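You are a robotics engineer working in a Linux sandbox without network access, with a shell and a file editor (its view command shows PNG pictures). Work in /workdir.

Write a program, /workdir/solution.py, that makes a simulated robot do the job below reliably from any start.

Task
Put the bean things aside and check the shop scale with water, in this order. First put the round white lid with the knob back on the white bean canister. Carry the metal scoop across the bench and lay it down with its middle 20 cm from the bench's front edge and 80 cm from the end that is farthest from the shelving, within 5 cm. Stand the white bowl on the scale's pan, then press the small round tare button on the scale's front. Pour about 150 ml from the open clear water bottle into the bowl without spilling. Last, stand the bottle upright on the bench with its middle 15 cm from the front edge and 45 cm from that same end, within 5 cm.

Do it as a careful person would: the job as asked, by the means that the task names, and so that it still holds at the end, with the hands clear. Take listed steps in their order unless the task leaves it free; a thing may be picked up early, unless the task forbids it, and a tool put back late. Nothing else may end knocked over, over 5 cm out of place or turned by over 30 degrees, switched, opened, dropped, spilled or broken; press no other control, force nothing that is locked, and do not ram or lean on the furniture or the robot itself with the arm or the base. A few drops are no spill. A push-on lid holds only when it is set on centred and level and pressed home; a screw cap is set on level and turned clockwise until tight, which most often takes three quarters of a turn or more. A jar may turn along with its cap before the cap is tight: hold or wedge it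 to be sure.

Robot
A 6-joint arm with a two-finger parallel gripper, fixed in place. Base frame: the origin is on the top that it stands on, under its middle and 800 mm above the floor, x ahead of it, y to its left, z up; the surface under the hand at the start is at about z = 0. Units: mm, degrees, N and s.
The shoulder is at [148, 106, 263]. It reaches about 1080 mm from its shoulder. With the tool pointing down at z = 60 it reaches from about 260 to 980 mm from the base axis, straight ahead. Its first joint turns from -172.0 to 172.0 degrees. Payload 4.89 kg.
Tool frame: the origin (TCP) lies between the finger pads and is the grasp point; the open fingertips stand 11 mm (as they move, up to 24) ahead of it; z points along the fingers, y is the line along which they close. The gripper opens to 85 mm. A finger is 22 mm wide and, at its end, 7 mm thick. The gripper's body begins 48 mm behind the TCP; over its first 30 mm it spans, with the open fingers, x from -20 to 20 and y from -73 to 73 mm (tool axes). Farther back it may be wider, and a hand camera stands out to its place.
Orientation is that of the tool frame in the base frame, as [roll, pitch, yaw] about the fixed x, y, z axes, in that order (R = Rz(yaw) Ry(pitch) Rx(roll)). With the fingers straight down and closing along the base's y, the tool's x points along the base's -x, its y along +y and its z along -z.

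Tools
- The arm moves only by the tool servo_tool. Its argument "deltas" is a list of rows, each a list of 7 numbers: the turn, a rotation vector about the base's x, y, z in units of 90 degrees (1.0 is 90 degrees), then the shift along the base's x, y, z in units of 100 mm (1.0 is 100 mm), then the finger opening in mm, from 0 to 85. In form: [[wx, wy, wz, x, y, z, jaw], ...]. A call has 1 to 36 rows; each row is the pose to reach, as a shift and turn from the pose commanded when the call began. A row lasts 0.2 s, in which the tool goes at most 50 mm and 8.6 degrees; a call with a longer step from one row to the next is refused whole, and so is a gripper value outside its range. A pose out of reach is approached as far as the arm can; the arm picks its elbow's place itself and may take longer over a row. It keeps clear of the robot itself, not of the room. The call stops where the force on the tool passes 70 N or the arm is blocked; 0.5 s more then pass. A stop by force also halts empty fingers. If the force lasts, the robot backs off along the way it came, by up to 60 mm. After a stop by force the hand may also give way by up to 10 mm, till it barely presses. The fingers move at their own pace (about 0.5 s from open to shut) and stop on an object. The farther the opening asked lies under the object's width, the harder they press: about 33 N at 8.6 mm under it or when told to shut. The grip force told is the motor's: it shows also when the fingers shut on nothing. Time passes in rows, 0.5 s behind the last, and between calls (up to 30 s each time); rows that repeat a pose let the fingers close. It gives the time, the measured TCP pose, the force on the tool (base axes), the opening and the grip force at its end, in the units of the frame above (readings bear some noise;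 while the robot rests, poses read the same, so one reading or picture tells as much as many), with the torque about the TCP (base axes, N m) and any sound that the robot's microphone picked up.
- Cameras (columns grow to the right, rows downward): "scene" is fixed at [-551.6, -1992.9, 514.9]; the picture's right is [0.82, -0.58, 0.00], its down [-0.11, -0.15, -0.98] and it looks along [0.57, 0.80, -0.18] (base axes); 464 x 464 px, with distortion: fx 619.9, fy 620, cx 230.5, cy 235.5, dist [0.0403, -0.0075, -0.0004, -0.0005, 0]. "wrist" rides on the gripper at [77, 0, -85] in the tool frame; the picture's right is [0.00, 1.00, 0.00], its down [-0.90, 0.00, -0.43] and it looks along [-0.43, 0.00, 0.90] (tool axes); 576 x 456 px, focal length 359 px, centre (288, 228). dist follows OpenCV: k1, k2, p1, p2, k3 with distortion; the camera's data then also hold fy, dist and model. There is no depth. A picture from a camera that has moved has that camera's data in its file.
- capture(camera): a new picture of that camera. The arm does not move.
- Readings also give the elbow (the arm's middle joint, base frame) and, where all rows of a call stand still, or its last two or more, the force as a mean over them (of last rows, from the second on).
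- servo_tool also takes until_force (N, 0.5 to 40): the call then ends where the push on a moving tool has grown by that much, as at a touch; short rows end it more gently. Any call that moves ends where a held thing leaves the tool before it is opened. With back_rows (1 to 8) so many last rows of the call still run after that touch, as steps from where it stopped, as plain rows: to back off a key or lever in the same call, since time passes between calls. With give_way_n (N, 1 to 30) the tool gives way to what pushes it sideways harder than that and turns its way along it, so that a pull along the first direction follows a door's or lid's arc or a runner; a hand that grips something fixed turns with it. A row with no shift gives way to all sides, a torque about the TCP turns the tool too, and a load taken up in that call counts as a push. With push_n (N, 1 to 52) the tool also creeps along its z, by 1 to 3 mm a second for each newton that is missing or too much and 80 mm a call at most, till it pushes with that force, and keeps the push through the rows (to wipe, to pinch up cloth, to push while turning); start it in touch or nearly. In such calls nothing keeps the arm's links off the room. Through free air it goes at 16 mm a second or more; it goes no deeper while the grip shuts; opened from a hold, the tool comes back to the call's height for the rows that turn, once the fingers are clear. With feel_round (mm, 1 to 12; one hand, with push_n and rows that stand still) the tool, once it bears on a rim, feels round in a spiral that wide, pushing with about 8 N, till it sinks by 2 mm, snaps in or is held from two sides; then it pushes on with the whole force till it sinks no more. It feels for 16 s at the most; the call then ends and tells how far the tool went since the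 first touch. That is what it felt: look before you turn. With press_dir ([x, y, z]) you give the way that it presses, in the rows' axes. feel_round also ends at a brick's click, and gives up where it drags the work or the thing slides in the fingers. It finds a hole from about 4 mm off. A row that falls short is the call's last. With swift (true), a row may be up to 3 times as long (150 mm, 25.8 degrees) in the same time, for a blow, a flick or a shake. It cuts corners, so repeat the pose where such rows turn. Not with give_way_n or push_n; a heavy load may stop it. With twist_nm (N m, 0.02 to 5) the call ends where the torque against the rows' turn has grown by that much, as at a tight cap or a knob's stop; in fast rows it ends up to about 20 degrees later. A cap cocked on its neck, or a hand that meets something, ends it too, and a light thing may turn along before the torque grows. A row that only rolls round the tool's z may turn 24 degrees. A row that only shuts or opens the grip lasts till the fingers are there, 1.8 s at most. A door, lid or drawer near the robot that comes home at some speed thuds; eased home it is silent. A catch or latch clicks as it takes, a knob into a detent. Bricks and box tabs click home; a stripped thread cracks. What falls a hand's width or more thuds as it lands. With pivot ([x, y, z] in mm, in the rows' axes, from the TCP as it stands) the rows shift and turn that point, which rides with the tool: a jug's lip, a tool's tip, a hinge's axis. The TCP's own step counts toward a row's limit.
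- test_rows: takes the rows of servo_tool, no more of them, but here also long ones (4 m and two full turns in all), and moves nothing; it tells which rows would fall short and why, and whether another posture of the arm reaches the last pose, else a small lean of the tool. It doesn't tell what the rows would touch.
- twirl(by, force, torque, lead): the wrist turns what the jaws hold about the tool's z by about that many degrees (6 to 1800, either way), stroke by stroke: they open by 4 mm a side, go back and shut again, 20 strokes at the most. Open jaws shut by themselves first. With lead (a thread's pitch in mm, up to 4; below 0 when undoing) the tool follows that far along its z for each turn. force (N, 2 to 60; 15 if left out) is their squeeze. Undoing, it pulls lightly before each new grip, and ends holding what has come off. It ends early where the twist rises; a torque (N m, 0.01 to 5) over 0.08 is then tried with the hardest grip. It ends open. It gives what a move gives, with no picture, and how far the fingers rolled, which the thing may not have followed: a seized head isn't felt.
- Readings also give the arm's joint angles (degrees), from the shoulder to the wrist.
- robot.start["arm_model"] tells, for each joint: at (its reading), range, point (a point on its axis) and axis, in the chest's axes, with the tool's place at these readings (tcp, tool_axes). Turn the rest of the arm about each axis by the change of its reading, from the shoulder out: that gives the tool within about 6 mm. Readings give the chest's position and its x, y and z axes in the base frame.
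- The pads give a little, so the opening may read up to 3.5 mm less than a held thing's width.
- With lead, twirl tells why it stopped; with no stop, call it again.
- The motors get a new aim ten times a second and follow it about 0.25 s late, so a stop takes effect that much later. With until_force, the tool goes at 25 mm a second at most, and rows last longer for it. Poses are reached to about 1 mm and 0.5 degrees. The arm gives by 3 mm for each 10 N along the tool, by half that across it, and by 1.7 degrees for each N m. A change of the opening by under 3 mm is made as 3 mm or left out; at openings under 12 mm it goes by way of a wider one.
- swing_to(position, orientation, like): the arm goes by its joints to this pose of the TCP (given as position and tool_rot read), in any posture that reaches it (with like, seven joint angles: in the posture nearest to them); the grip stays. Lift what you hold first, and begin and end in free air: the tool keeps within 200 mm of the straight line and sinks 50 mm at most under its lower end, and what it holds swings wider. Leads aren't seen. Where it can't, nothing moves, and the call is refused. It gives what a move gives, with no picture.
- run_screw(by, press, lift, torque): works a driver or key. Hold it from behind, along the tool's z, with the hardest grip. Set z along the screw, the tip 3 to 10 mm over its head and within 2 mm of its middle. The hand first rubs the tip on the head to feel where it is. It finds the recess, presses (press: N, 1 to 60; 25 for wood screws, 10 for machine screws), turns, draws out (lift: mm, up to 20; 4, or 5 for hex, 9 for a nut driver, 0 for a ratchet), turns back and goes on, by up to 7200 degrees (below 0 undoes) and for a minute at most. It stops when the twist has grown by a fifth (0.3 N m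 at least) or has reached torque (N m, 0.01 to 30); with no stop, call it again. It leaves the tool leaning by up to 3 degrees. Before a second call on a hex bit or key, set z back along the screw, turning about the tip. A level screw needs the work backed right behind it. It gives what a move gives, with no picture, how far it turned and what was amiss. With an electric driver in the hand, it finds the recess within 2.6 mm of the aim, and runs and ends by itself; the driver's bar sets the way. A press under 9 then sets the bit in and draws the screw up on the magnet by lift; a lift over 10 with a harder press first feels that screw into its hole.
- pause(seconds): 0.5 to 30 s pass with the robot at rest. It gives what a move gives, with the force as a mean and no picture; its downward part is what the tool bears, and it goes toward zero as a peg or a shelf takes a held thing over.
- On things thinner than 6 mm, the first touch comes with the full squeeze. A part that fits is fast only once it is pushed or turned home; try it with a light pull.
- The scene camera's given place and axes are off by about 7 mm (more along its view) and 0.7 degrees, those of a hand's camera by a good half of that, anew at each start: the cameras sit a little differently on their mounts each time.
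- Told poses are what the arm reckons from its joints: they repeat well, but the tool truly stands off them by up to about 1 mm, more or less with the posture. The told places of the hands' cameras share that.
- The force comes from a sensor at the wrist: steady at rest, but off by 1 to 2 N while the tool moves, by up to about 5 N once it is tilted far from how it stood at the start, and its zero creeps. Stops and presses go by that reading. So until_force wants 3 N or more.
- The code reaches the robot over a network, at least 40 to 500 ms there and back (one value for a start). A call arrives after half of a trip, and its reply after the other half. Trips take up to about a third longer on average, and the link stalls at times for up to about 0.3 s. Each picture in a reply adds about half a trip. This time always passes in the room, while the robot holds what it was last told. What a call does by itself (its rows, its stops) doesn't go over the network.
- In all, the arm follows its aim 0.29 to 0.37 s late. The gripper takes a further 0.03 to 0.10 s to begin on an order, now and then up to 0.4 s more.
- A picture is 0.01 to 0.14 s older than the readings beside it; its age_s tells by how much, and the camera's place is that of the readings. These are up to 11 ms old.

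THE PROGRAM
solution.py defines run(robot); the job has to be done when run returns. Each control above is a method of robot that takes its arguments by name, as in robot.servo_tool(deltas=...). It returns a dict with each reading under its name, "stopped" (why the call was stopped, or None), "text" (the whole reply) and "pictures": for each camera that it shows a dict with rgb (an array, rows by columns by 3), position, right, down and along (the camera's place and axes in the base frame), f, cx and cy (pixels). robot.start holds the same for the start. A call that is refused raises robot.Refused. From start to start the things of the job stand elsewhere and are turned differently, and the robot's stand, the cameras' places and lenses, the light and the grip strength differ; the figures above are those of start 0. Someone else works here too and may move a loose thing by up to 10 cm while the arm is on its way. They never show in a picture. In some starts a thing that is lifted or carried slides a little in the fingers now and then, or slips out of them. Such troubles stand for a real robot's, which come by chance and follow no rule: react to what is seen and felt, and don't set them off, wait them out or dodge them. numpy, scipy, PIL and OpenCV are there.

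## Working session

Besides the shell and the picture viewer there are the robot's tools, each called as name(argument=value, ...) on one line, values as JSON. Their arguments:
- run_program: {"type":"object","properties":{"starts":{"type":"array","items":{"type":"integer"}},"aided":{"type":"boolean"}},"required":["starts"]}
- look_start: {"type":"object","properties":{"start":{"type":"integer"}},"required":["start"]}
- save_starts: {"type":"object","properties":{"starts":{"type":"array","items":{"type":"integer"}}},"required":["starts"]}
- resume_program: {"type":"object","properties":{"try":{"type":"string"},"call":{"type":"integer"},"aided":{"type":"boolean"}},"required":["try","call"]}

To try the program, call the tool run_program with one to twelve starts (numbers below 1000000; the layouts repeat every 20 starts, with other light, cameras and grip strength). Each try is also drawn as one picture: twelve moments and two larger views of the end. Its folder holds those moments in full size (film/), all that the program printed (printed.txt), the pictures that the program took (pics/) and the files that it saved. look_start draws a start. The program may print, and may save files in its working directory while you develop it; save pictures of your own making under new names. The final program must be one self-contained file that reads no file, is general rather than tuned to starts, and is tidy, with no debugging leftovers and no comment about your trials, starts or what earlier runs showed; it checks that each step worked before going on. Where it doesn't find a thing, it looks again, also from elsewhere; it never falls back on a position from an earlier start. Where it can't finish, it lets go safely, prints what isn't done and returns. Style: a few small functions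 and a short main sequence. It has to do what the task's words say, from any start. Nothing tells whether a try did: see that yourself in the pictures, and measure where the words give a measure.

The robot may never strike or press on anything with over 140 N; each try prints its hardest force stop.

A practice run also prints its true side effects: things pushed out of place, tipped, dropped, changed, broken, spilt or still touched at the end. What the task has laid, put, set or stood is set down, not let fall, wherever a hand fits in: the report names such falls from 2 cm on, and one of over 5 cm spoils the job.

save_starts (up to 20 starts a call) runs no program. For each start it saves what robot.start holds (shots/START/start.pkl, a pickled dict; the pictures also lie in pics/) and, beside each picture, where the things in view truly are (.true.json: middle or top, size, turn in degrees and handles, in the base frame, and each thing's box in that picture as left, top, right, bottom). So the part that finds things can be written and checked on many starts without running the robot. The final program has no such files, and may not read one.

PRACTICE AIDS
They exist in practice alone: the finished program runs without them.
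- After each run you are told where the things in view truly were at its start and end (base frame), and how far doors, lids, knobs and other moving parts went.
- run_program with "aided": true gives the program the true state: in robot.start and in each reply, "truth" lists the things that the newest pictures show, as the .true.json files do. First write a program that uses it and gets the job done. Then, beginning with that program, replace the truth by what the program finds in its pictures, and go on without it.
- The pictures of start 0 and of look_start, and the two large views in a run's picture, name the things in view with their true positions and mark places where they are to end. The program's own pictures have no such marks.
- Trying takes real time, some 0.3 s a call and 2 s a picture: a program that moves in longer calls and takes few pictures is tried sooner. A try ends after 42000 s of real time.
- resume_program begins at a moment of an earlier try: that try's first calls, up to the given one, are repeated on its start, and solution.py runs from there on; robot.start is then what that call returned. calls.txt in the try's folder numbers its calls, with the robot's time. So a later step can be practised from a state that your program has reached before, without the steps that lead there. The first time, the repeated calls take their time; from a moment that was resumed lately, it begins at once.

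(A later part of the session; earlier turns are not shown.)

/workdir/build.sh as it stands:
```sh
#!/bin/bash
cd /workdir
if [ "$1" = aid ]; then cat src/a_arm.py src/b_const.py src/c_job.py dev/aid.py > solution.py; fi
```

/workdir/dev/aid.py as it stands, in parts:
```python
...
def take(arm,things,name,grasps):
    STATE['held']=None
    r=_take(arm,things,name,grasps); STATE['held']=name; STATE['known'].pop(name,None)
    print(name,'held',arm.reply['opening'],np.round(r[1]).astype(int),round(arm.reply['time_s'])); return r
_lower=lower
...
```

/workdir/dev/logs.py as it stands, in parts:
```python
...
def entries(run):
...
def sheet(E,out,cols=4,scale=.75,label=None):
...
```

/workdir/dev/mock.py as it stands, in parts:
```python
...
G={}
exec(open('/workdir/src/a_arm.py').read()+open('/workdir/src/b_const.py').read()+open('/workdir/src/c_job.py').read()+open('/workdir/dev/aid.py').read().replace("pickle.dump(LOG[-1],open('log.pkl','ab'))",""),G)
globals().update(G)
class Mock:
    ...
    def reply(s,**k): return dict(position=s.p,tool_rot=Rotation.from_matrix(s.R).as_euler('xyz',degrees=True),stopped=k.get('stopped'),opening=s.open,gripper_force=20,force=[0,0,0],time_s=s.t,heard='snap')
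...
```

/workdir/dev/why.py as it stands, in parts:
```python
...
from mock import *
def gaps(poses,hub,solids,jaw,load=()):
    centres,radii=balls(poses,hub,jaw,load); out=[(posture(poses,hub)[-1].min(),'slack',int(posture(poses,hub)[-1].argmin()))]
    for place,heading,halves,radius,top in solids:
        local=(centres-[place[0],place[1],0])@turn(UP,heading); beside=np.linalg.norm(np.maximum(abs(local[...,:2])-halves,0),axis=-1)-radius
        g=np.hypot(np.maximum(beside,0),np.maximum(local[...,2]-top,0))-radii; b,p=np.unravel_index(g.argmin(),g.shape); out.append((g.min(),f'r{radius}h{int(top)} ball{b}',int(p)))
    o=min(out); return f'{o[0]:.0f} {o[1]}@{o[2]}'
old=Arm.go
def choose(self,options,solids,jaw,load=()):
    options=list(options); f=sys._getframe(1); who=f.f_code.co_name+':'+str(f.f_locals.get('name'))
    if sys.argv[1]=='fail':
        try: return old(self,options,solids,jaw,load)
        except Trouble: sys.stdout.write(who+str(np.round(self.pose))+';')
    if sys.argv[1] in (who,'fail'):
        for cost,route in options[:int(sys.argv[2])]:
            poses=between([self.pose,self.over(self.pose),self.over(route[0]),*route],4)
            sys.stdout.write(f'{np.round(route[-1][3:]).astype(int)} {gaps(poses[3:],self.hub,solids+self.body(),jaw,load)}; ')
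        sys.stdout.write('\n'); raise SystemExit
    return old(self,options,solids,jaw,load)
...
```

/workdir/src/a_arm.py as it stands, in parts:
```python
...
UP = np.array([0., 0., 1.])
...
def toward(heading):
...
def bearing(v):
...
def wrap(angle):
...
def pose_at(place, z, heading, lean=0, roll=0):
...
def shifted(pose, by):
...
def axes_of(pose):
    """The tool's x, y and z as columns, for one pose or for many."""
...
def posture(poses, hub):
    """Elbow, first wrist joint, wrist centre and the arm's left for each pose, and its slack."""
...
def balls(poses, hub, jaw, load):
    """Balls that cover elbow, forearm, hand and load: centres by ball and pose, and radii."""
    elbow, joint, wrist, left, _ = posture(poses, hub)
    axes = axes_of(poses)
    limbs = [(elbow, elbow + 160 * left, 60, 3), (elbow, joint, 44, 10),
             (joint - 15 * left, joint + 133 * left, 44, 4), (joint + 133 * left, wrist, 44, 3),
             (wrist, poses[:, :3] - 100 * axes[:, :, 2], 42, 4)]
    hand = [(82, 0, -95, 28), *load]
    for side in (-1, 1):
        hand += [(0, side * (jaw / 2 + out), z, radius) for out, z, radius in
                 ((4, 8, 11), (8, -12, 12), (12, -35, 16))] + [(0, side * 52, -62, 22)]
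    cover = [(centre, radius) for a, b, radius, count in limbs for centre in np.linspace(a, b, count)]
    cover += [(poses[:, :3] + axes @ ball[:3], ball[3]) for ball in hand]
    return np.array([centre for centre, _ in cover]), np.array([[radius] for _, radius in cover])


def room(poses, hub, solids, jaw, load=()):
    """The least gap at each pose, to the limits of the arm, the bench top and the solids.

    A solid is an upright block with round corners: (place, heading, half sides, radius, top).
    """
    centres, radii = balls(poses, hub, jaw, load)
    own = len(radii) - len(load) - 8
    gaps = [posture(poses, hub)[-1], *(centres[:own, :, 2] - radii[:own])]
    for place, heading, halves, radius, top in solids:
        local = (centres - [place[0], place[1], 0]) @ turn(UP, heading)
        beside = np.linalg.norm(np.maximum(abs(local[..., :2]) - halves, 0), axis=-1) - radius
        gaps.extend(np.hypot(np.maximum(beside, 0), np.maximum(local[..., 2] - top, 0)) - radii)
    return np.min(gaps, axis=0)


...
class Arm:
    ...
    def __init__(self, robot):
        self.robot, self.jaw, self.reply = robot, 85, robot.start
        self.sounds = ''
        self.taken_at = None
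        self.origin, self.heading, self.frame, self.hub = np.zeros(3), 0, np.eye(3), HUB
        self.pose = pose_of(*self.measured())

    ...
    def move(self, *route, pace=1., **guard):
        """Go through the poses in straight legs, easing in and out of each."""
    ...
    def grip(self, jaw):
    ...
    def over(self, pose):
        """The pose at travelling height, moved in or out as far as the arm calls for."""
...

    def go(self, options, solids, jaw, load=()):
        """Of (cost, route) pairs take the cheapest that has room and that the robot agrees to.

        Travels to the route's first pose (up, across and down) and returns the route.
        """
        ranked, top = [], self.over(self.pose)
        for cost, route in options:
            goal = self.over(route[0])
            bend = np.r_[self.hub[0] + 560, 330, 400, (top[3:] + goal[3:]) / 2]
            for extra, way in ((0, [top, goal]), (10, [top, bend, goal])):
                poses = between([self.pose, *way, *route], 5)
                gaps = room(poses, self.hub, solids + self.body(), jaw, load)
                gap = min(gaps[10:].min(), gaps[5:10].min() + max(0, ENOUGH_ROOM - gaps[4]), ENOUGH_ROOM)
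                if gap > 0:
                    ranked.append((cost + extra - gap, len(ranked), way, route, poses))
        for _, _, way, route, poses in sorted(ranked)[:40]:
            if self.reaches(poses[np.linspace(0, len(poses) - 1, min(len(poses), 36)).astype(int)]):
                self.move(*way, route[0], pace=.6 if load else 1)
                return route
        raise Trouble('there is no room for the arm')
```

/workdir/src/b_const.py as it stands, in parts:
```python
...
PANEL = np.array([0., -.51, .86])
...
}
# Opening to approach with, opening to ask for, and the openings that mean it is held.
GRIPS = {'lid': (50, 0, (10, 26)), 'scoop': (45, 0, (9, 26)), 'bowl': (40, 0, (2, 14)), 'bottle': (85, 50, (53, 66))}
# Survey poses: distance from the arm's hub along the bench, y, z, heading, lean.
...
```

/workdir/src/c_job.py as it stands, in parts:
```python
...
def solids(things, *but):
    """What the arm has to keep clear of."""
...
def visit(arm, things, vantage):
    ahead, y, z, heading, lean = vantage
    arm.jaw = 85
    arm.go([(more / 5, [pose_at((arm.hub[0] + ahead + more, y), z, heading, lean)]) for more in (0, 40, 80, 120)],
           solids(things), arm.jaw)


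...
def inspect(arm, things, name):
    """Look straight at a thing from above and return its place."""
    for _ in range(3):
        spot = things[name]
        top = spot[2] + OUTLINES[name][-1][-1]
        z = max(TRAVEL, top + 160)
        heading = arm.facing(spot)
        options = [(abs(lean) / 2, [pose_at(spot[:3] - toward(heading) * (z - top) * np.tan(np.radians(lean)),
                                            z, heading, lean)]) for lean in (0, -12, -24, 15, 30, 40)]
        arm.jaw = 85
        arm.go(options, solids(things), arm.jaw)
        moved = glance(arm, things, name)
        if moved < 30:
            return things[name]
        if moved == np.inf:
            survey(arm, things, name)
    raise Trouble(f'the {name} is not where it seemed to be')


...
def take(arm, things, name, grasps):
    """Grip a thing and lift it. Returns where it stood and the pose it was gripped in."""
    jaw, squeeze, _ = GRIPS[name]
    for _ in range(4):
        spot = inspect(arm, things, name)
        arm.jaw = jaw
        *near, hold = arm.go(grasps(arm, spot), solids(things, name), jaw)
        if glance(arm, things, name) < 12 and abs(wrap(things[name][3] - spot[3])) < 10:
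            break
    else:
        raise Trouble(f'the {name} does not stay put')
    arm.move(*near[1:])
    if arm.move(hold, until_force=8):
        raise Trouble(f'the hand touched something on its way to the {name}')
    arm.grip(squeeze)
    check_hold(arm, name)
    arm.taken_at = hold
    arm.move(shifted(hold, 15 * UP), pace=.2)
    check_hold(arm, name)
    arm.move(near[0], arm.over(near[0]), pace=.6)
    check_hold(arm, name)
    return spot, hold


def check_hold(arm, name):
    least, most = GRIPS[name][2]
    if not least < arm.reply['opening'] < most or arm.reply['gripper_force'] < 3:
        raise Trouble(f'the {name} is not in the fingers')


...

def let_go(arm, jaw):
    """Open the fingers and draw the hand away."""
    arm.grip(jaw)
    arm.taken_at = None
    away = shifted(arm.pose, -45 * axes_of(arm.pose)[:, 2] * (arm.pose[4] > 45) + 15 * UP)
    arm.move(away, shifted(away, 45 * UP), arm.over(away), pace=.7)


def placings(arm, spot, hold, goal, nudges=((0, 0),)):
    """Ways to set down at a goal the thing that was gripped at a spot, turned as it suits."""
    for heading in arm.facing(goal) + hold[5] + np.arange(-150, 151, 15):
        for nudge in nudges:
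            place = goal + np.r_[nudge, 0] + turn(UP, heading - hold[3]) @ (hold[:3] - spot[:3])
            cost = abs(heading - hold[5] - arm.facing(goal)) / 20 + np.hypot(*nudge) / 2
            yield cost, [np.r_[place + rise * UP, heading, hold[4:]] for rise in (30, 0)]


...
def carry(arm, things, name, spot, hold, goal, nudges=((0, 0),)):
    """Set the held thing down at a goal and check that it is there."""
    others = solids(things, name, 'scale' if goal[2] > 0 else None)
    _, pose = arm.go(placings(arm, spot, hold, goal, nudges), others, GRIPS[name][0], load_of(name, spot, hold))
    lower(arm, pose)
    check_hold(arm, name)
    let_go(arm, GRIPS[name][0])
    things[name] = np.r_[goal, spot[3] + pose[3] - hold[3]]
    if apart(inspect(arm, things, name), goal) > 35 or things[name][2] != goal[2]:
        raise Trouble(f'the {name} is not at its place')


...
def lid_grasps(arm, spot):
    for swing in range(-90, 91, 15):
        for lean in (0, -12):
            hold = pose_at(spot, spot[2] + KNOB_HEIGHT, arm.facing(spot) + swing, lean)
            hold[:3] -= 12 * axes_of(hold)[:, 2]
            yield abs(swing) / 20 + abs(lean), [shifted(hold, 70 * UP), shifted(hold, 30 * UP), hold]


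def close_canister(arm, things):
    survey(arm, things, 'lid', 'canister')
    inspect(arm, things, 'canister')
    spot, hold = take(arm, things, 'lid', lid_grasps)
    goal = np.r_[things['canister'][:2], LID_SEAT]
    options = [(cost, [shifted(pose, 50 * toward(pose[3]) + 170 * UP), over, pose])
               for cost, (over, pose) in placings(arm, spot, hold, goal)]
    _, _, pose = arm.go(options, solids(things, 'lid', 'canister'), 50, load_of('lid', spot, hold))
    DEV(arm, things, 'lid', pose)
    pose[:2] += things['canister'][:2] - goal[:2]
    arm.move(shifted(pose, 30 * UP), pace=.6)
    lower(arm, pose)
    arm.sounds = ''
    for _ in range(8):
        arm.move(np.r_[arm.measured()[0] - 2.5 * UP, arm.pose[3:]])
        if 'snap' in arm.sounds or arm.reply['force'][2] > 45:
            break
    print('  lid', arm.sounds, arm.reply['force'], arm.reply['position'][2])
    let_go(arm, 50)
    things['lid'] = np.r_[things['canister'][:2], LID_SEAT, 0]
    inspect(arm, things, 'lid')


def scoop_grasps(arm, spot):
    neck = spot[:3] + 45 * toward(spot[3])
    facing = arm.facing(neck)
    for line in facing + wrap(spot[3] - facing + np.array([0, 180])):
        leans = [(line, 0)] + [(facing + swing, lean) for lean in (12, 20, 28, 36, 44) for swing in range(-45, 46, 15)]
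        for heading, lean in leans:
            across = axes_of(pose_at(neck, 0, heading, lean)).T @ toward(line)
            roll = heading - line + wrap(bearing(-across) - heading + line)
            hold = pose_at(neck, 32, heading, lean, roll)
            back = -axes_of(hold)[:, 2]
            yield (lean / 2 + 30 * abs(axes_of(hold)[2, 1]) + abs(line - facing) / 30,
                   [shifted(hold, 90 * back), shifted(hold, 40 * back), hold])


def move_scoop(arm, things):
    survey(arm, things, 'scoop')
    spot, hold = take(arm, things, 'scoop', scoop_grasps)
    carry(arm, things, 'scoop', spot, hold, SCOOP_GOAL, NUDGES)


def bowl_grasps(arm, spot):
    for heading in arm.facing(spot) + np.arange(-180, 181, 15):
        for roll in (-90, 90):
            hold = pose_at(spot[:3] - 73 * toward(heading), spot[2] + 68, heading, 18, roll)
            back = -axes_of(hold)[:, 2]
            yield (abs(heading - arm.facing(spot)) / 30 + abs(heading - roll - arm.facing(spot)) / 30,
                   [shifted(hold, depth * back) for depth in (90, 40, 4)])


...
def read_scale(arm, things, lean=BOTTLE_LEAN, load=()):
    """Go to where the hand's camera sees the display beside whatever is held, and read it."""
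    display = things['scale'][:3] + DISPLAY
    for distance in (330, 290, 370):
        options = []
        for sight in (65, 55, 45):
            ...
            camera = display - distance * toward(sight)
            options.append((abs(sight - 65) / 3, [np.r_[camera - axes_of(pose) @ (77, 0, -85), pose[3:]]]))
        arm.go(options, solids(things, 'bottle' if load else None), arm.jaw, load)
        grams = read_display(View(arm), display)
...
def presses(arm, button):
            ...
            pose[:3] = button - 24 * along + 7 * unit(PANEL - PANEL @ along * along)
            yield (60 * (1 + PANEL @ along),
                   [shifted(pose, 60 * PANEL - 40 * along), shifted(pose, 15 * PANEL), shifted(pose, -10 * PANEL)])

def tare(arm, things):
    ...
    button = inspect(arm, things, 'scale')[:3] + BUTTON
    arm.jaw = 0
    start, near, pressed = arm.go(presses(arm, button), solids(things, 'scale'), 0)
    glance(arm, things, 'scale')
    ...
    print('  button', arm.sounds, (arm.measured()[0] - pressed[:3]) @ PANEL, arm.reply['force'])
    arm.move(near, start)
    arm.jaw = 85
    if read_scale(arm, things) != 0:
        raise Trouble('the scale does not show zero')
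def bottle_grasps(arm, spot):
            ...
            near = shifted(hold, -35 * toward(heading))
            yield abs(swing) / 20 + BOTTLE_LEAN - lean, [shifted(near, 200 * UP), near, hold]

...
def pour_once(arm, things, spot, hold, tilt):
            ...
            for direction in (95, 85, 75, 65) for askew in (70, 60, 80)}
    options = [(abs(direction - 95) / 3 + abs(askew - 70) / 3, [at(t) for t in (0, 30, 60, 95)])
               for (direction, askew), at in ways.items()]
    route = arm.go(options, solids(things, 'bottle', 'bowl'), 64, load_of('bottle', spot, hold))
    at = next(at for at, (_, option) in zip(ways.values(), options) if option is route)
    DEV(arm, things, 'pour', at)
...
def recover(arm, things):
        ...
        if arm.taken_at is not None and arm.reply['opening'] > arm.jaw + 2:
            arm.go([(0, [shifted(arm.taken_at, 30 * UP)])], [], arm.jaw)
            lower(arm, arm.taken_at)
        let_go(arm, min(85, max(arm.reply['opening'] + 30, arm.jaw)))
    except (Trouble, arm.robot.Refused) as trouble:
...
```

```bash
cd /workdir; python3 - <<'EOF'
a=open('src/a_arm.py').read()
a=a.replace("""    own = len(radii) - len(load) - 8
    gaps = [posture(poses, hub)[-1], *(centres[:own, :, 2] - radii[:own])]""","""    gaps = [posture(poses, hub)[-1], *3 * (centres[..., 2] - radii)[:len(radii) - len(load)]]""")
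a=a.replace("    hand = [(82, 0, -95, 28), *load]\n","    hand = [(82, 0, -95, 28)]\n").replace("for ball in hand]","for ball in (*hand, *load)]")
a=a.replace('''    def go(self, options, solids, jaw, load=()):
        """Of (cost, route) pairs take the cheapest that has room and that the robot agrees to.

        Travels to the route's first pose (up, across and down) and returns the route.
        """''','''    def go(self, options, solids, load=()):
        """Of the options (cost, opening, route) take the cheapest that has room and is in reach.

        Travels to the route's first pose (up, across and down) and returns the route.
        """''')
a=a.replace("for cost, route in options:","for cost, jaw, route in options:").replace("len(ranked), way, route, poses))","len(ranked), jaw, way, route, poses))").replace("for _, _, way, route, poses in","for _, _, jaw, way, route, poses in")
a=a.replace("                self.move(*way, route[0], pace=.6 if load else 1)","                self.jaw = self.jaw if load else jaw\n                self.move(*way, route[0], pace=.6 if load else 1)")
a=a.replace("        self.taken_at = None\n","        self.taken_at = None\n")
open('src/a_arm.py','w').write(a)
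c=open('src/c_job.py').read()
def rep(x,y):
    global c
    assert x in c,x
    c=c.replace(x,y)
rep("""    arm.jaw = 85
    arm.go([(more / 5, [pose_at((arm.hub[0] + ahead + more, y), z, heading, lean)]) for more in (0, 40, 80, 120)],
           solids(things), arm.jaw)""","""    arm.go([(more / 5, 85, [pose_at((arm.hub[0] + ahead + more, y), z, heading, lean)])
            for more in (0, 40, 80, 120)], solids(things))""")
rep("options = [(abs(lean) / 2, [pose_at(","options = [(abs(lean) / 2, 85, [pose_at(")
rep("        arm.jaw = 85\n        arm.go(options, solids(things), arm.jaw)","        arm.go(options, solids(things))")
rep("    jaw, squeeze, _ = GRIPS[name]\n","")
rep("        arm.jaw = jaw\n        *near, hold = arm.go(grasps(arm, spot), solids(things, name), jaw)","        *near, hold = arm.go(grasps(arm, spot), solids(things, name))")
rep("    arm.grip(squeeze)\n    check_hold(arm, name)\n    arm.taken_at = hold\n","    arm.open_jaw = arm.jaw\n    arm.grip(GRIPS[name][0])\n    check_hold(arm, name)\n    arm.taken_at = hold\n")
rep("least, most = GRIPS[name][2]","_, least, most = GRIPS[name]")
rep("def let_go(arm, jaw):","def let_go(arm):"); rep("    arm.grip(jaw)\n    arm.taken_at = None","    arm.grip(arm.open_jaw)\n    arm.taken_at = None")
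rep("yield cost, [np.r_[place + rise","yield cost, arm.open_jaw, [np.r_[place + rise")
rep("others, GRIPS[name][0], load_of","others, load_of"); rep("let_go(arm, GRIPS[name][0])","let_go(arm)")
rep("yield abs(swing) / 20 + abs(lean), [","yield abs(swing) / 20 + abs(lean), 50, [")
rep("options = [(cost, [shifted(pose, 50","options = [(cost, jaw, [shifted(pose, 50"); rep("for cost, (over, pose) in placings","for cost, jaw, (over, pose) in placings")
rep("solids(things, 'lid', 'canister'), 50, load_of","solids(things, 'lid', 'canister'), load_of"); rep("let_go(arm, 50)","let_go(arm)")
i=c.index("def scoop_grasps"); j=c.index("def move_scoop")
c=c[:i]+'''def scoop_grasps(arm, spot):
    """By the handle, or across the body where the handle is hard to reach."""
    facing = arm.facing(spot)
    for along, jaw, cost in ((45, 45, 0), (-35, 85, 8)):
        for line in facing + wrap(spot[3] - facing + np.array([0, 180])):
            headings = (line, facing - 20, facing, facing + 20)
            for heading, lean in [(line, 0)] + [(heading, lean) for heading in headings for lean in (10, 20, 30, 40)]:
                hold = pose_at(spot[:3] + along * toward(spot[3]), 32, heading, lean)
                hold[5] = heading - line + wrap(bearing(-toward(line) @ axes_of(hold)) - heading + line)
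                _, across, back = -axes_of(hold).T
                if jaw * abs(across[2]) < 16:
                    yield (cost + lean / 3 + jaw * abs(across[2]) / 2 + abs(line - facing) / 30, jaw,
                           [shifted(hold, 90 * back), shifted(hold, 40 * back), hold])


'''+c[j:]
rep("arm.facing(spot)) / 30,\n                   [shifted(hold, depth","arm.facing(spot)) / 30, 40,\n                   [shifted(hold, depth")
rep("options.append((abs(sight - 65) / 3, [","options.append((abs(sight - 65) / 3, 85, [")
rep("solids(things, 'bottle' if load else None), arm.jaw, load)","solids(things, 'bottle' if load else None), load)")
rep("yield (60 * (1 + PANEL @ along),\n","yield (60 * (1 + PANEL @ along), 0,\n")
rep("    arm.jaw = 0\n    start, near, pressed = arm.go(presses(arm, button), solids(things, 'scale'), 0)","    start, near, pressed = arm.go(presses(arm, button), solids(things, 'scale'))")
rep("    arm.move(near, start)\n    arm.jaw = 85\n","    arm.move(near, start)\n")
rep("BOTTLE_LEAN - lean, [","BOTTLE_LEAN - lean, 85, [")
rep("abs(askew - 70) / 3, [","abs(askew - 70) / 3, 64, [")
rep("solids(things, 'bottle', 'bowl'), 64, load_of","solids(things, 'bottle', 'bowl'), load_of"); rep("for at, (_, option) in","for at, (_, _, option) in")
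rep("arm.go([(0, [shifted(arm.taken_at, 30 * UP)])], [], arm.jaw)","arm.go([(0, 0, [shifted(arm.taken_at, 30 * UP)])], [], [(0, 0, 0, 0)])")
rep("let_go(arm, min(85, max(arm.reply['opening'] + 30, arm.jaw)))","let_go(arm)")
open('src/c_job.py','w').write(c)
a=open('src/a_arm.py').read()
a=a.replace("self.robot, self.jaw, self.reply = robot, 85, robot.start","self.robot, self.reply = robot, robot.start\n        self.jaw = self.open_jaw = 85")
open('src/a_arm.py','w').write(a)
b=open('src/b_const.py').read()
b=b.replace("# Opening to approach with, opening to ask for, and the openings that mean it is held.\nGRIPS = {'lid': (50, 0, (10, 26)), 'scoop': (45, 0, (9, 26)), 'bowl': (40, 0, (2, 14)), 'bottle': (85, 50, (53, 66))}","# The opening to ask for, and the least and most at which the thing is held.\nGRIPS = {'lid': (0, 10, 26), 'scoop': (0, 9, 79), 'bowl': (0, 2, 14), 'bottle': (50, 53, 66)}")
open('src/b_const.py','w').write(b)
s=open('dev/why.py').read()
s=s.replace("solids,jaw,load=()):\n    options","solids,load=()):\n    options").replace("old(self,options,solids,jaw,load)","old(self,options,solids,load)").replace("for cost,route in","for cost,jaw,route in")
open('dev/why.py','w').write(s)
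d=open('dev/aid.py').read()
d=d.replace("print(name,'held',arm.reply['opening'],","print(name,'held',arm.open_jaw,arm.reply['opening'],")
open('dev/aid.py','w').write(d)
EOF
python3 dev/mock.py $(seq 0 19) | sed 's/  */ /g' | cut -d'|' -f3,4,7,8 | cut -c1-230
```

```text
 scoop 45 18 [-356 122 32 -34 0 0] 58 | 18 [-111 0 0] | bottle 85 57 [-554 161 98 -26 63 0] 161 | 57 [-23 63 0] T 289 89 36 2.6
 scoop 85 18 [-228 118 32 17 20 0] 60 | 18 [-111 20 0] | bottle 85 57 [-624 172 98 -149 63 0] 173 | 57 [-23 63 0] T 308 91 36 2.5
 scoop 45 18 [-415 139 32 -48 0 0] 58 | 18 [0 0 0] | bottle 85 57 [-577 125 98 -56 63 0] 158 | 57 [-20 63 0] T 286 88 36 2.6
 scoop 45 18 [-385 153 32 18 0 0] 56 | 18 [-26 0 0] | bottle 85 57 [-632 39 98 43 63 0] 160 | 57 [-17 63 0] T 290 88 36 2.5
 scoop 45 18 [-352 182 32 1 0 0] 55 | 18 [-26 0 0] | bottle 85 57 [-575 144 98 -51 63 0] 157 | 57 [-17 63 0] T 285 88 36 2.6
 scoop 45 18 [-253 84 32 -31 10 0] 59 | 18 [-111 10 0] | bottle 85 57 [-636 341 98 64 63 0] 167 | 57 [-23 63 0] T 294 89 36 2.6
 scoop 85 18 [-197 171 32 -62 30 0] 61 | 18 [-111 30 0] | bottle 85 57 [-613 131 98 -137 63 0] 170 | 57 [-23 63 0] T 304 90 36 2.5
 scoop 45 18 [-204 163 32 50 10 0] 60 | 18 [-26 10 0] | bottle 85 57 [-521 403 98 -100 63 0] 166 | 57 [-17 63 0] T 297 89 36 2.5
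 scoop 45 18 [-305 80 32 -64 0 0] 57 | 18 [-26 0 0] | bottle 85 57 [-808 363 98 -58 63 0] 161 | 57 [-17 63 0] T 290 89 36 2.5
 scoop 85 18 [-210 171 32 -45 20 0] 59 | 18 [-111 20 0] | bottle 85 57 [-485 58 98 -31 63 0] 166 | 57 [-23 63 0] T 293 89 36 2.6
 scoop 45 18 [-207 110 32 -91 0 0] 61 | 18 [-21 0 0] | bottle 85 57 [-606 272 98 72 63 0] 165 | 57 [-14 63 0] T 293 88 36 2.4
 scoop 45 18 [-340 135 32 13 0 0] 58 | 18 [-26 0 0] | bottle 85 57 [-599 100 98 -71 63 0] 159 | 57 [-17 63 0] T 289 89 36 2.4
 scoop 45 18 [-443 85 32 13 0 0] 58 | 18 [0 0 0] | bottle 85 57 [-586 316 98 68 63 0] 161 | 57 [-20 63 0] T 288 88 36 2.6
 scoop 85 18 [-130 119 32 -46 20 0] 60 | 18 [-132 20 0] | bottle 85 57 [-497 53 98 -26 63 0] 169 | 57 [-17 63 0] T 297 89 36 2.6
 scoop 45 18 [-369 182 32 36 0 0] 58 | 18 [-15 0 0] | bottle 85 57 [-581 251 98 61 63 0] 161 | 57 [-19 63 0] T 288 88 36 2.5
 scoop 45 18 [-250 34 32 -1 10 -4] 58 | 18 [-94 10 -4] | bottle 85 57 [-594 39 98 -49 63 0] 163 | 57 [-20 63 0] T 292 89 36 2.6
 scoop 45 18 [-340 77 32 -22 0 0] 58 | 18 [-36 0 0] | bottle 85 57 [-633 267 98 -125 63 0] 161 | 57 [-23 63 0] T 294 90 36 2.6
 scoop 45 18 [-276 73 32 40 10 0] 60 | 18 [-90 10 0] | bottle 85 57 [-576 233 98 60 63 0] 169 | 57 [-19 63 0] T 297 88 36 2.5
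 scoop 45 18 [-274 89 32 -24 10 0] 55 | 18 [-90 10 0] | bottle 85 57 [-581 125 98 -41 63 0] 159 | 57 [-19 63 0] T 288 88 36 2.7
 scoop 45 18 [-382 83 32 -52 0 0] 57 | 18 [-15 0 0] | bottle 85 57 [-569 103 98 -57 63 0] 157 | 57 [-19 63 0] T 286 88 36 2.6
```

```bash
cd /workdir; ./build.sh aid
```

```text
(no output)
```

run_program(starts=[101,108,110], aided=true)

```text
start 101: the program ran to its end; ended at 329 s after 247 calls; force stops 0; side effects: none; picture: runs/016_start101/film.png
truly, at the start (base frame, mm): bean canister middle [371.0, -251.0, 60.0], turned -45.0 degrees; flour scoop middle [499.0, -880.0, 21.0], turned -29.0 degrees; packing bench top top [267.0, -256.0, 0.0], turned -45.0 degrees; cereal bowl middle [516.0, -366.0, 34.0], turned 13.0 degrees; shop scale pan top [859.0, -527.0, 105.0], turned -45.0 degrees; shop scale tare button middle [786.0, -685.0, 64.0], slid to -0.0 (shut 0.0, open 2.0); water bottle middle [220.0, -544.0, 107.0], turned -149.0 degrees; price checker switch middle [595.0, -145.0, 284.0], turned to -7.0 degrees (shut -7.0, open 7.0); lid middle [728.0, -290.0, 59.0], turned 45.0 degrees; food box middle [728.0, -290.0, 30.0], turned 45.0 degrees; rubber stamp middle [438.0, -537.0, 39.0], turned -45.0 degrees; lid middle [299.0, -143.0, 22.0], turned -45.0 degrees; ink pad middle [537.0, -622.0, 8.0], turned -45.0 degrees
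truly, at the end (base frame, mm): bean canister middle [371.0, -251.0, 60.0], turned -45.0 degrees; flour scoop middle [121.0, -401.0, 21.0], turned -157.0 degrees; packing bench top top [267.0, -256.0, 0.0], turned -45.0 degrees; cereal bowl middle [845.0, -525.0, 139.0], turned 3.0 degrees; shop scale tare button middle [786.0, -685.0, 64.0], slid to -0.0 (shut 0.0, open 2.0); water bottle middle [218.0, -542.0, 107.0], turned -149.0 degrees; lid middle [371.0, -251.0, 128.0], turned -53.0 degrees; ink pad middle [537.0, -622.0, 8.0], turned -45.0 degrees
truly, parts that move: shop scale tare button slides from 0 (shut) to 2 (open) mm: -0 at the start, -0 to 1.5 on the way, -0 at the end; price checker switch turns from -7 (shut) to 7 (open) degrees: -7 at the start, -7 to -7 on the way, -7 at the end; left packing bench drawer slides from 0 (shut) to 620 (open) mm: 0 at the start, 0 to 0 on the way, 0 at the end; right packing bench drawer slides from 0 (shut) to 620 (open) mm: 0 at the start, 0 to 0 on the way, 0 at the end; top steel chest drawer slides from 0 (shut) to 455 (open) mm: 0 at the start, 0 to 0 on the way, 0 at the end
lid held 50 20.8 [-855  509   51   14  -12    0] 33
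  touch 3.0 20.8 [  6 -12   0]
  lid snap [-1.1, 1.1, 8.1] 158.6
scoop held 85 74.0 [-229  119   32   16   20    0] 73
  touch -0.1 74.0 [-111   20    0]
bowl held 40 5.2 [-558  431   72   81   18   90] 125
  touch 0.8 5.2 [71 18 90]
  before 0
  button click 7.2994137303877045 [-0.3, 0.1, 0.7]
bottle held 85 54.0 [-625  172   98 -149   63    0] 202
  weight [0.58, 0.97, -2.95] 54.0 [-625.  172.   98. -149.   63.    0.]
While pouring the water and standing the bottle down: there is no room for the arm.
  touch 1.1 54.0 [-149   63    0]
bottle held 85 54.4 [-625  172   98 -149   63    0] 258
  weight [0.92, 0.68, -2.45] 54.4 [-625.  172.   98. -149.   63.    0.]
While pouring the water and standing the bottle down: there is no room for the arm.
  touch 0.4 54.4 [-149   63    0]
bottle held 85 54.0 [-627  172   98 -149   63    0] 315
  weight [1.32, 1.06, -2.65] 54.0 [-627.  172.   98. -149.   63.    0.]
While pouring the water and standing the bottle down: there is no room for the arm.
  touch 0.4 54.0 [-149   63    0]
Not done: pouring the water and standing the bottle down

start 108: the program ran to its end; ended at 414 s after 213 calls; force stops 0; side effects: none; picture: runs/016_start108/film.png
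truly, at the start (base frame, mm): bean canister middle [490.0, 127.0, 60.0], turned 105.0 degrees; flour scoop middle [845.0, -228.0, 21.0], turned -65.0 degrees; packing bench top top [370.0, 57.0, 0.0], turned 0.0 degrees; cereal bowl middle [663.0, 162.0, 34.0], turned 4.0 degrees; shop scale pan top [980.0, 285.0, 105.0], turned 0.0 degrees; shop scale tare button middle [1040.0, 121.0, 64.0], slid to -0.0 (shut 0.0, open 2.0); water bottle middle [365.0, 10.0, 107.0], turned 180.0 degrees
truly, at the end (base frame, mm): bean canister middle [490.0, 127.0, 60.0], turned 105.0 degrees; flour scoop middle [367.0, -152.0, 21.0], turned -26.0 degrees; packing bench top top [370.0, 57.0, 0.0], turned 0.0 degrees; cereal bowl middle [968.0, 278.0, 139.0], turned -37.0 degrees; shop scale pan top [980.0, 285.0, 105.0], turned 0.0 degrees; shop scale tare button middle [1040.0, 121.0, 64.0], slid to -0.0 (shut 0.0, open 2.0); water bottle middle [726.0, -199.0, 107.0], turned -122.0 degrees; rubber stamp middle [690.0, -20.0, 39.0], turned 0.0 degrees; ink pad middle [820.0, -10.0, 8.0], turned 0.0 degrees
truly, parts that move: shop scale tare button slides from 0 (shut) to 2 (open) mm: -0 at the start, -0 to 0.8 on the way, -0 at the end; price checker switch turns from -7 (shut) to 7 (open) degrees: -7 at the start, -7 to -7 on the way, -7 at the end; left packing bench drawer slides from 0 (shut) to 620 (open) mm: 0 at the start, 0 to 0 on the way, 0 at the end; right packing bench drawer slides from 0 (shut) to 620 (open) mm: 0 at the start, 0 to 0 on the way, 0 at the end; top steel chest drawer slides from 0 (shut) to 455 (open) mm: 0 at the start, 0 to 0 on the way, 0 at the end
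lid held 50 20.4 [-857  508   51   32    0    0] 35
  touch 1.2 20.4 [16  0  0]
  lid snap [-0.7, -1.6, 2.0] 157.3
While carrying the scoop across: stopped in row 5: the held thing left the tool; the commanded pose is now the measured one.
   moved scoop [ 12  -7   0   6  21 -11] at 15 survey<move_scoop 87
While carrying the scoop across: stopped in row 6: the held thing left the tool; the commanded pose is now the measured one.
   moved scoop [  6 -17   0   3 -21  11] at 19 survey<move_scoop 116
scoop held 45 18.1 [-282   59   32  -56    0    0] 139
  touch -1.1 17.6 [-26   0   0]
bowl held 40 5.2 [-470  446   72  120   18   90] 189
  touch 1.5 4.8 [77 18 90]
  before 0
  button click 7.46533959802011 [0.8, -1.6, 1.3]
bottle held 85 55.6 [-808  368   98  -73   55    0] 270
  weight [-2.74, -0.45, -5.15] 55.6 [-808.  368.   98.  -73.   55.    0.]
  touch 15.1 55.6 [-17  55   0]

start 110: the program ran to its end; ended at 361 s after 171 calls; force stops 0; side effects: none; picture: runs/016_start110/film.png
truly, at the start (base frame, mm): bean canister middle [180.0, 371.0, 60.0], turned 45.0 degrees; flour scoop middle [783.0, 510.0, 21.0], turned -47.0 degrees; packing bench top top [186.0, 267.0, 0.0], turned 45.0 degrees; cereal bowl middle [303.0, 544.0, 34.0], turned -147.0 degrees; shop scale pan top [456.0, 859.0, 105.0], turned 45.0 degrees; shop scale tare button middle [614.0, 786.0, 64.0], slid to -0.0 (shut 0.0, open 2.0); water bottle middle [415.0, 315.0, 107.0], turned 33.0 degrees; price checker switch middle [74.0, 595.0, 284.0], turned to -7.0 degrees (shut -7.0, open 7.0); plastic bag middle [-78.0, 432.0, 12.0], its own corners [[96.0, 510.0, 20.0], [-25.0, 614.0, 24.0], [-260.0, 316.0, 11.0], [-173.0, 232.0, 18.0]], 68% lying open;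 lid middle [73.0, 299.0, 22.0], turned 45.0 degrees; lid middle [219.0, 728.0, 59.0], turned 135.0 degrees; food box middle [219.0, 728.0, 30.0], turned 135.0 degrees
truly, at the end (base frame, mm): bean canister middle [184.0, 379.0, 60.0], turned 40.0 degrees; flour scoop middle [333.0, 113.0, 21.0], turned 23.0 degrees; packing bench top top [186.0, 267.0, 0.0], turned 45.0 degrees; cereal bowl middle [453.0, 845.0, 139.0], turned -148.0 degrees; shop scale tare button middle [614.0, 786.0, 64.0], slid to -0.0 (shut 0.0, open 2.0); water bottle middle [622.0, 339.0, 107.0], turned -44.0 degrees; rubber stamp middle [467.0, 438.0, 39.0], turned 45.0 degrees; ink pad middle [552.0, 537.0, 8.0], turned 45.0 degrees
truly, parts that move: shop scale tare button slides from 0 (shut) to 2 (open) mm: -0 at the start, -0 to 1.4 on the way, -0 at the end; price checker switch turns from -7 (shut) to 7 (open) degrees: -7 at the start, -7 to -7 on the way, -7 at the end; left packing bench drawer slides from 0 (shut) to 620 (open) mm: 0 at the start, 0 to 0 on the way, 0 at the end; right packing bench drawer slides from 0 (shut) to 620 (open) mm: 0 at the start, 0 to 0 on the way, 0 at the end; top steel chest drawer slides from 0 (shut) to 455 (open) mm: 0 at the start, 0 to 0 on the way, 0 at the end
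lid held 50 21.1 [-857  508   51   28    0    0] 40
   moved canister [8 3 0 0 0 0] at 8 glance:canister<DEV<close_canister 43
  touch 2.0 21.1 [27  0  0]
  lid snap [-2.0, -1.1, 6.0] 157.4
scoop held 45 17.6 [-207  110   32  -91    0    0] 87
  touch 0.8 17.3 [-21   0   0]
bowl held 40 4.5 [-533  445   72   81   18   90] 138
  touch 0.4 4.5 [80 18 90]
  before 0
  button click 7.069358524715394 [0.2, -0.3, 2.1]
bottle held 85 57.3 [-606  272   98   72   63    0] 218
  weight [-2.05, 1.91, -5.4] 57.3 [-606.  272.   98.   72.   63.    0.]
  touch 20.2 56.0 [-14  63   0]
```

```bash
cd /workdir; python3 -c "
import sys; sys.path.insert(0,'dev')
from logs import *
E=entries('016_start110'); print(len(E)); sheet(E,'dev/s.png',6,.55)
for e in E[-9:]:
    t=[t for t in e['truth'] if t['name']=='water bottle']
    if t: print(e['tag'][:20],e['pose'].round(),e['jaw'],t[0]['foot_top_z'],t[0]['tilt'])
"
```

```text
36
survey<pour [-417.  280.  480.    0.   -8.    0.] 85.1 [0.0, 213.0] 0
glance:bowl<inspect< [-242.  611.  333.   20.   15.    0.] 85.1 [0.0, 213.0] 0
glance:bottle<inspec [-604.  277.  373.   -3.    0.    0.] 85.1 [0.0, 213.0] 0
glance:bottle<take<t [-617.  238.  298.   72.   63.    0.] 85.1 [0.0, 213.0] 0
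read_scale<pour [-243.  525.  413.   38.   63.    0.] 56.0 [307.0, 523.0] 2
read_scale<pour [-243.  525.  413.   38.   63.    0.] 56.0 [299.0, 519.0] 5
read_scale<pour [-243.  525.  413.   38.   63.    0.] 56.0 [299.0, 518.0] 5
read_scale<pour [-243.  525.  413.   38.   63.    0.] 56.0 [293.0, 513.0] 6
glance:bottle<inspec [-450.  150.  373.  -14.    0.    0.] 84.8 [0.0, 213.0] 0
```

View /workdir/dev/s.png

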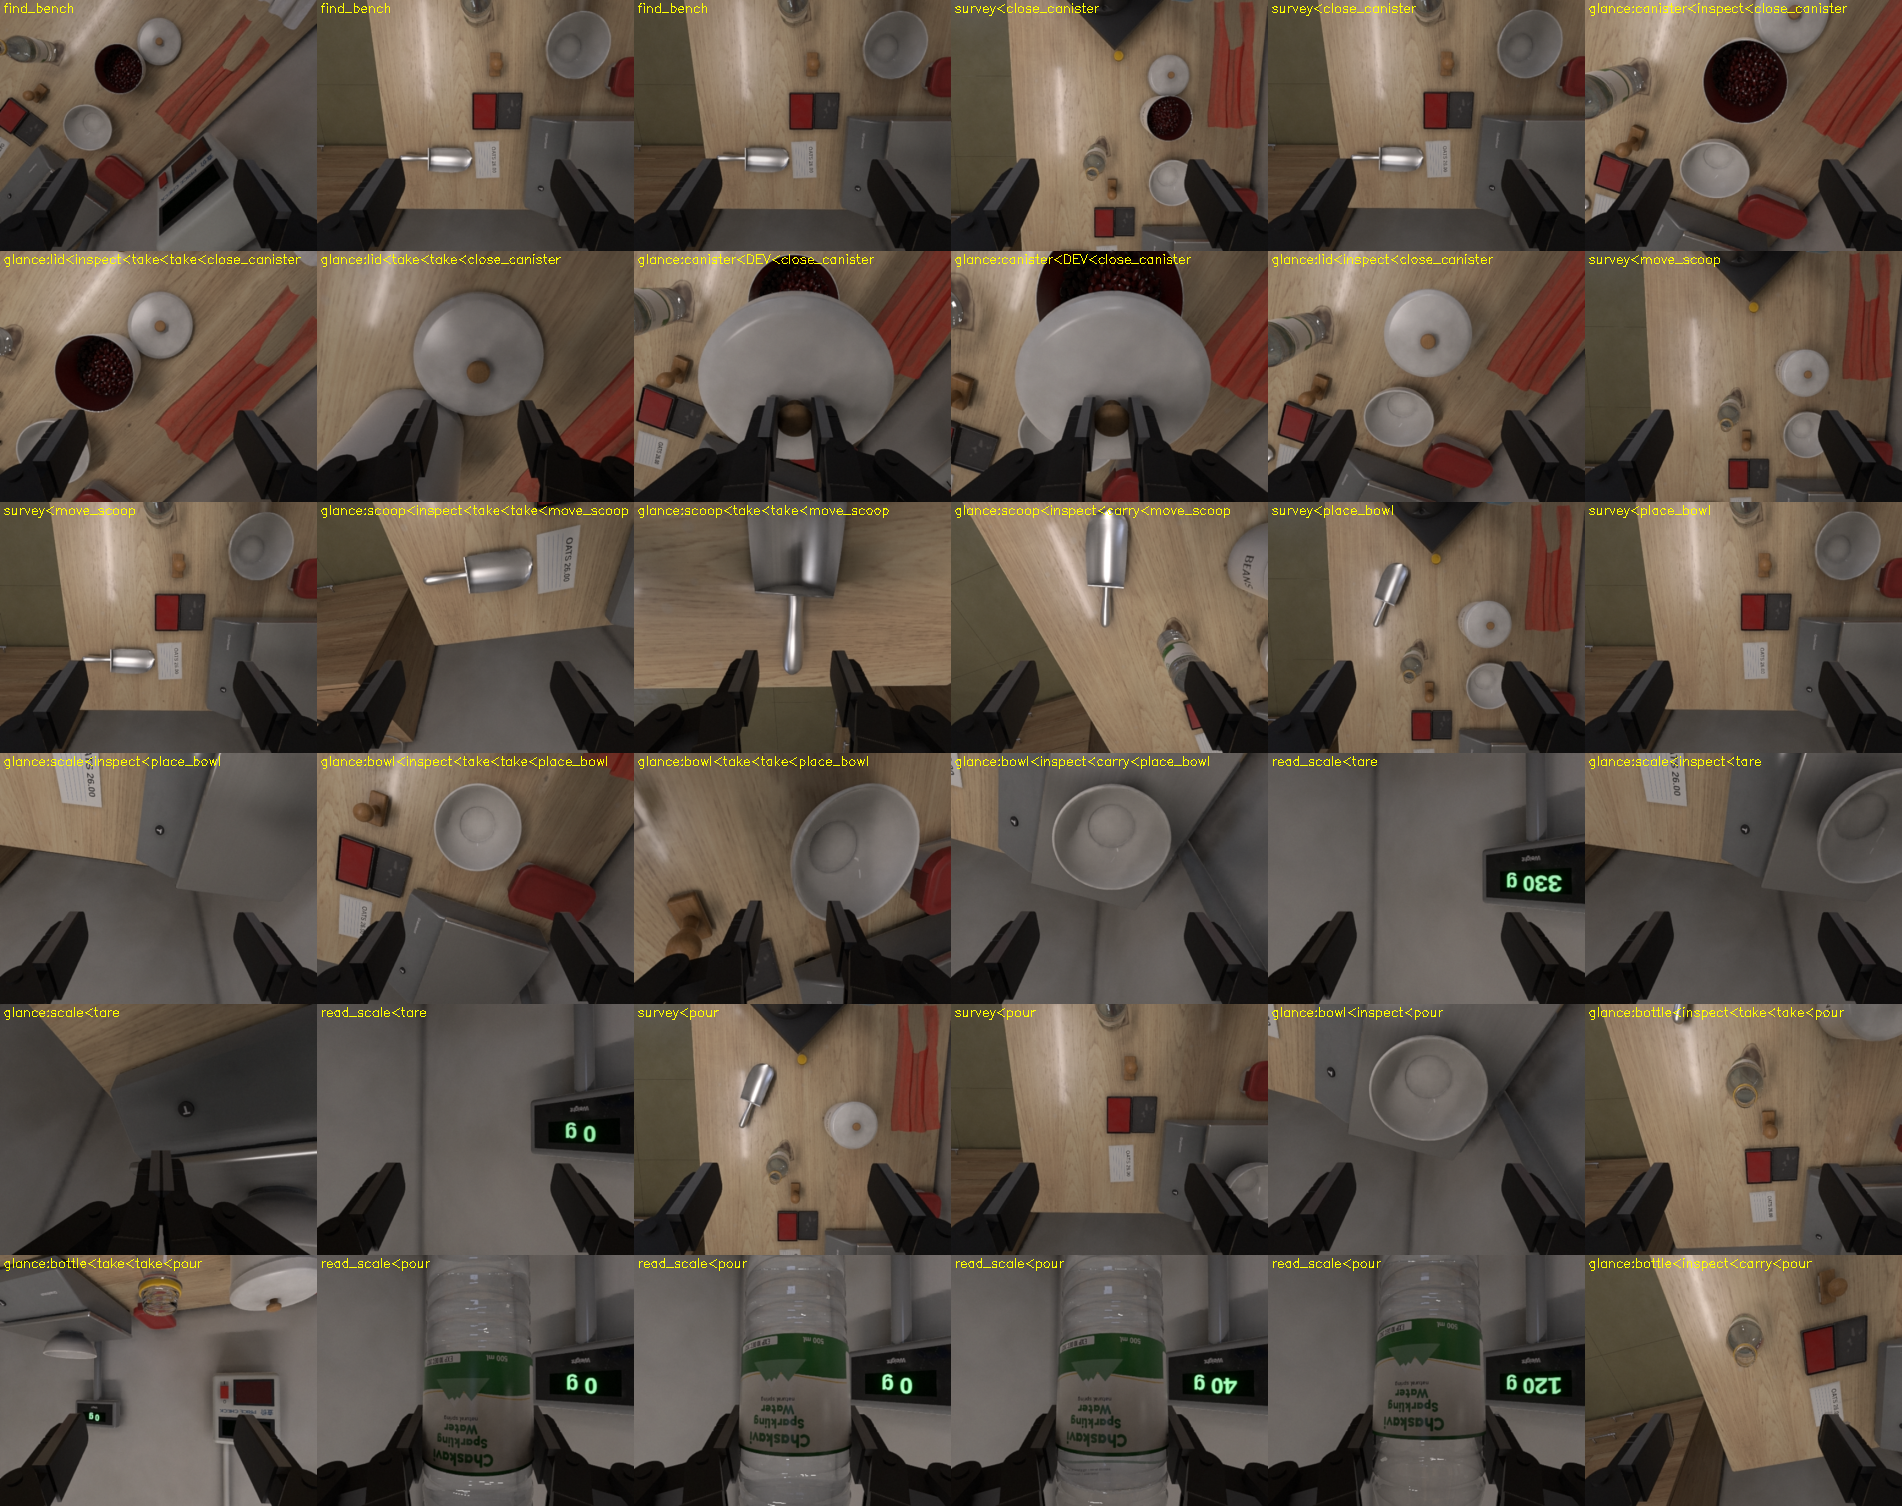

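```bash
cd /workdir
ls -l --time-style=full-iso runs/016_start*/{calls.txt,log.pkl} runs/016_start1*/pics/00[0-9]_wrist.png | awk '{print $7,$9}'; python3 -c "
import sys; sys.path.insert(0,'dev')
from logs import *
E=entries('016_start108'); F=entries('016_start101'); 
S=[e for e in E if 'scoop' in e['tag'] and 'glance' in e['tag']]+[e for e in E if 'read_scale' in e['tag']]+[e for e in F if 'scoop' in e['tag'] and 'glance' in e['tag']]+[e for e in F if 'glance:bottle' in e['tag']][:2]
sheet(S,'dev/s.png',6,.5)
for e in E[-9:]:
    t=[t for t in e['truth'] if t['name']=='water bottle']
    if t: print(e['tag'][:20],e['pose'].round(),e['jaw'],t[0]['foot_top_z'],t[0]['tilt'])
"
```

```text
00:00:00.000000000 runs/016_start101/calls.txt
21:59:15.845808491 runs/016_start101/log.pkl
00:00:00.000000000 runs/016_start101/pics/000_wrist.png
00:00:00.000000000 runs/016_start101/pics/002_wrist.png
00:00:00.000000000 runs/016_start101/pics/006_wrist.png
00:00:00.000000000 runs/016_start101/pics/009_wrist.png
00:00:00.000000000 runs/016_start108/calls.txt
22:46:56.369913041 runs/016_start108/log.pkl
00:00:00.000000000 runs/016_start108/pics/000_wrist.png
00:00:00.000000000 runs/016_start108/pics/002_wrist.png
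00:00:00.000000000 runs/016_start108/pics/006_wrist.png
00:00:00.000000000 runs/016_start108/pics/009_wrist.png
00:00:00.000000000 runs/016_start110/calls.txt
22:40:12.093898265 runs/016_start110/log.pkl
00:00:00.000000000 runs/016_start110/pics/000_wrist.png
00:00:00.000000000 runs/016_start110/pics/003_wrist.png
00:00:00.000000000 runs/016_start110/pics/006_wrist.png
00:00:00.000000000 runs/016_start110/pics/009_wrist.png
survey<pour [-450.  280.  480.    0.   -8.    0.] 85.3 [0.0, 213.0] 0
glance:bowl<inspect< [-243.  613.  333.   17.   15.    0.] 85.3 [0.0, 213.0] 0
glance:bottle<inspec [-805.  358.  373.    2.    0.    0.] 85.3 [0.0, 213.0] 0
glance:bottle<take<t [-818.  401.  298.  -73.   55.    0.] 85.3 [0.0, 213.0] 0
read_scale<pour [-241.  526.  397.   38.   55.    0.] 55.6 [298.0, 511.0] 0
read_scale<pour [-241.  526.  397.   38.   55.    0.] 55.6 [295.0, 509.0] 0
read_scale<pour [-241.  526.  397.   38.   55.    0.] 55.6 [287.0, 504.0] 4
read_scale<pour [-241.  526.  397.   38.   55.    0.] 55.6 [282.0, 500.0] 4
glance:bottle<inspec [-450.  150.  373.  -17.    0.    0.] 85.3 [0.0, 213.0] 0
```

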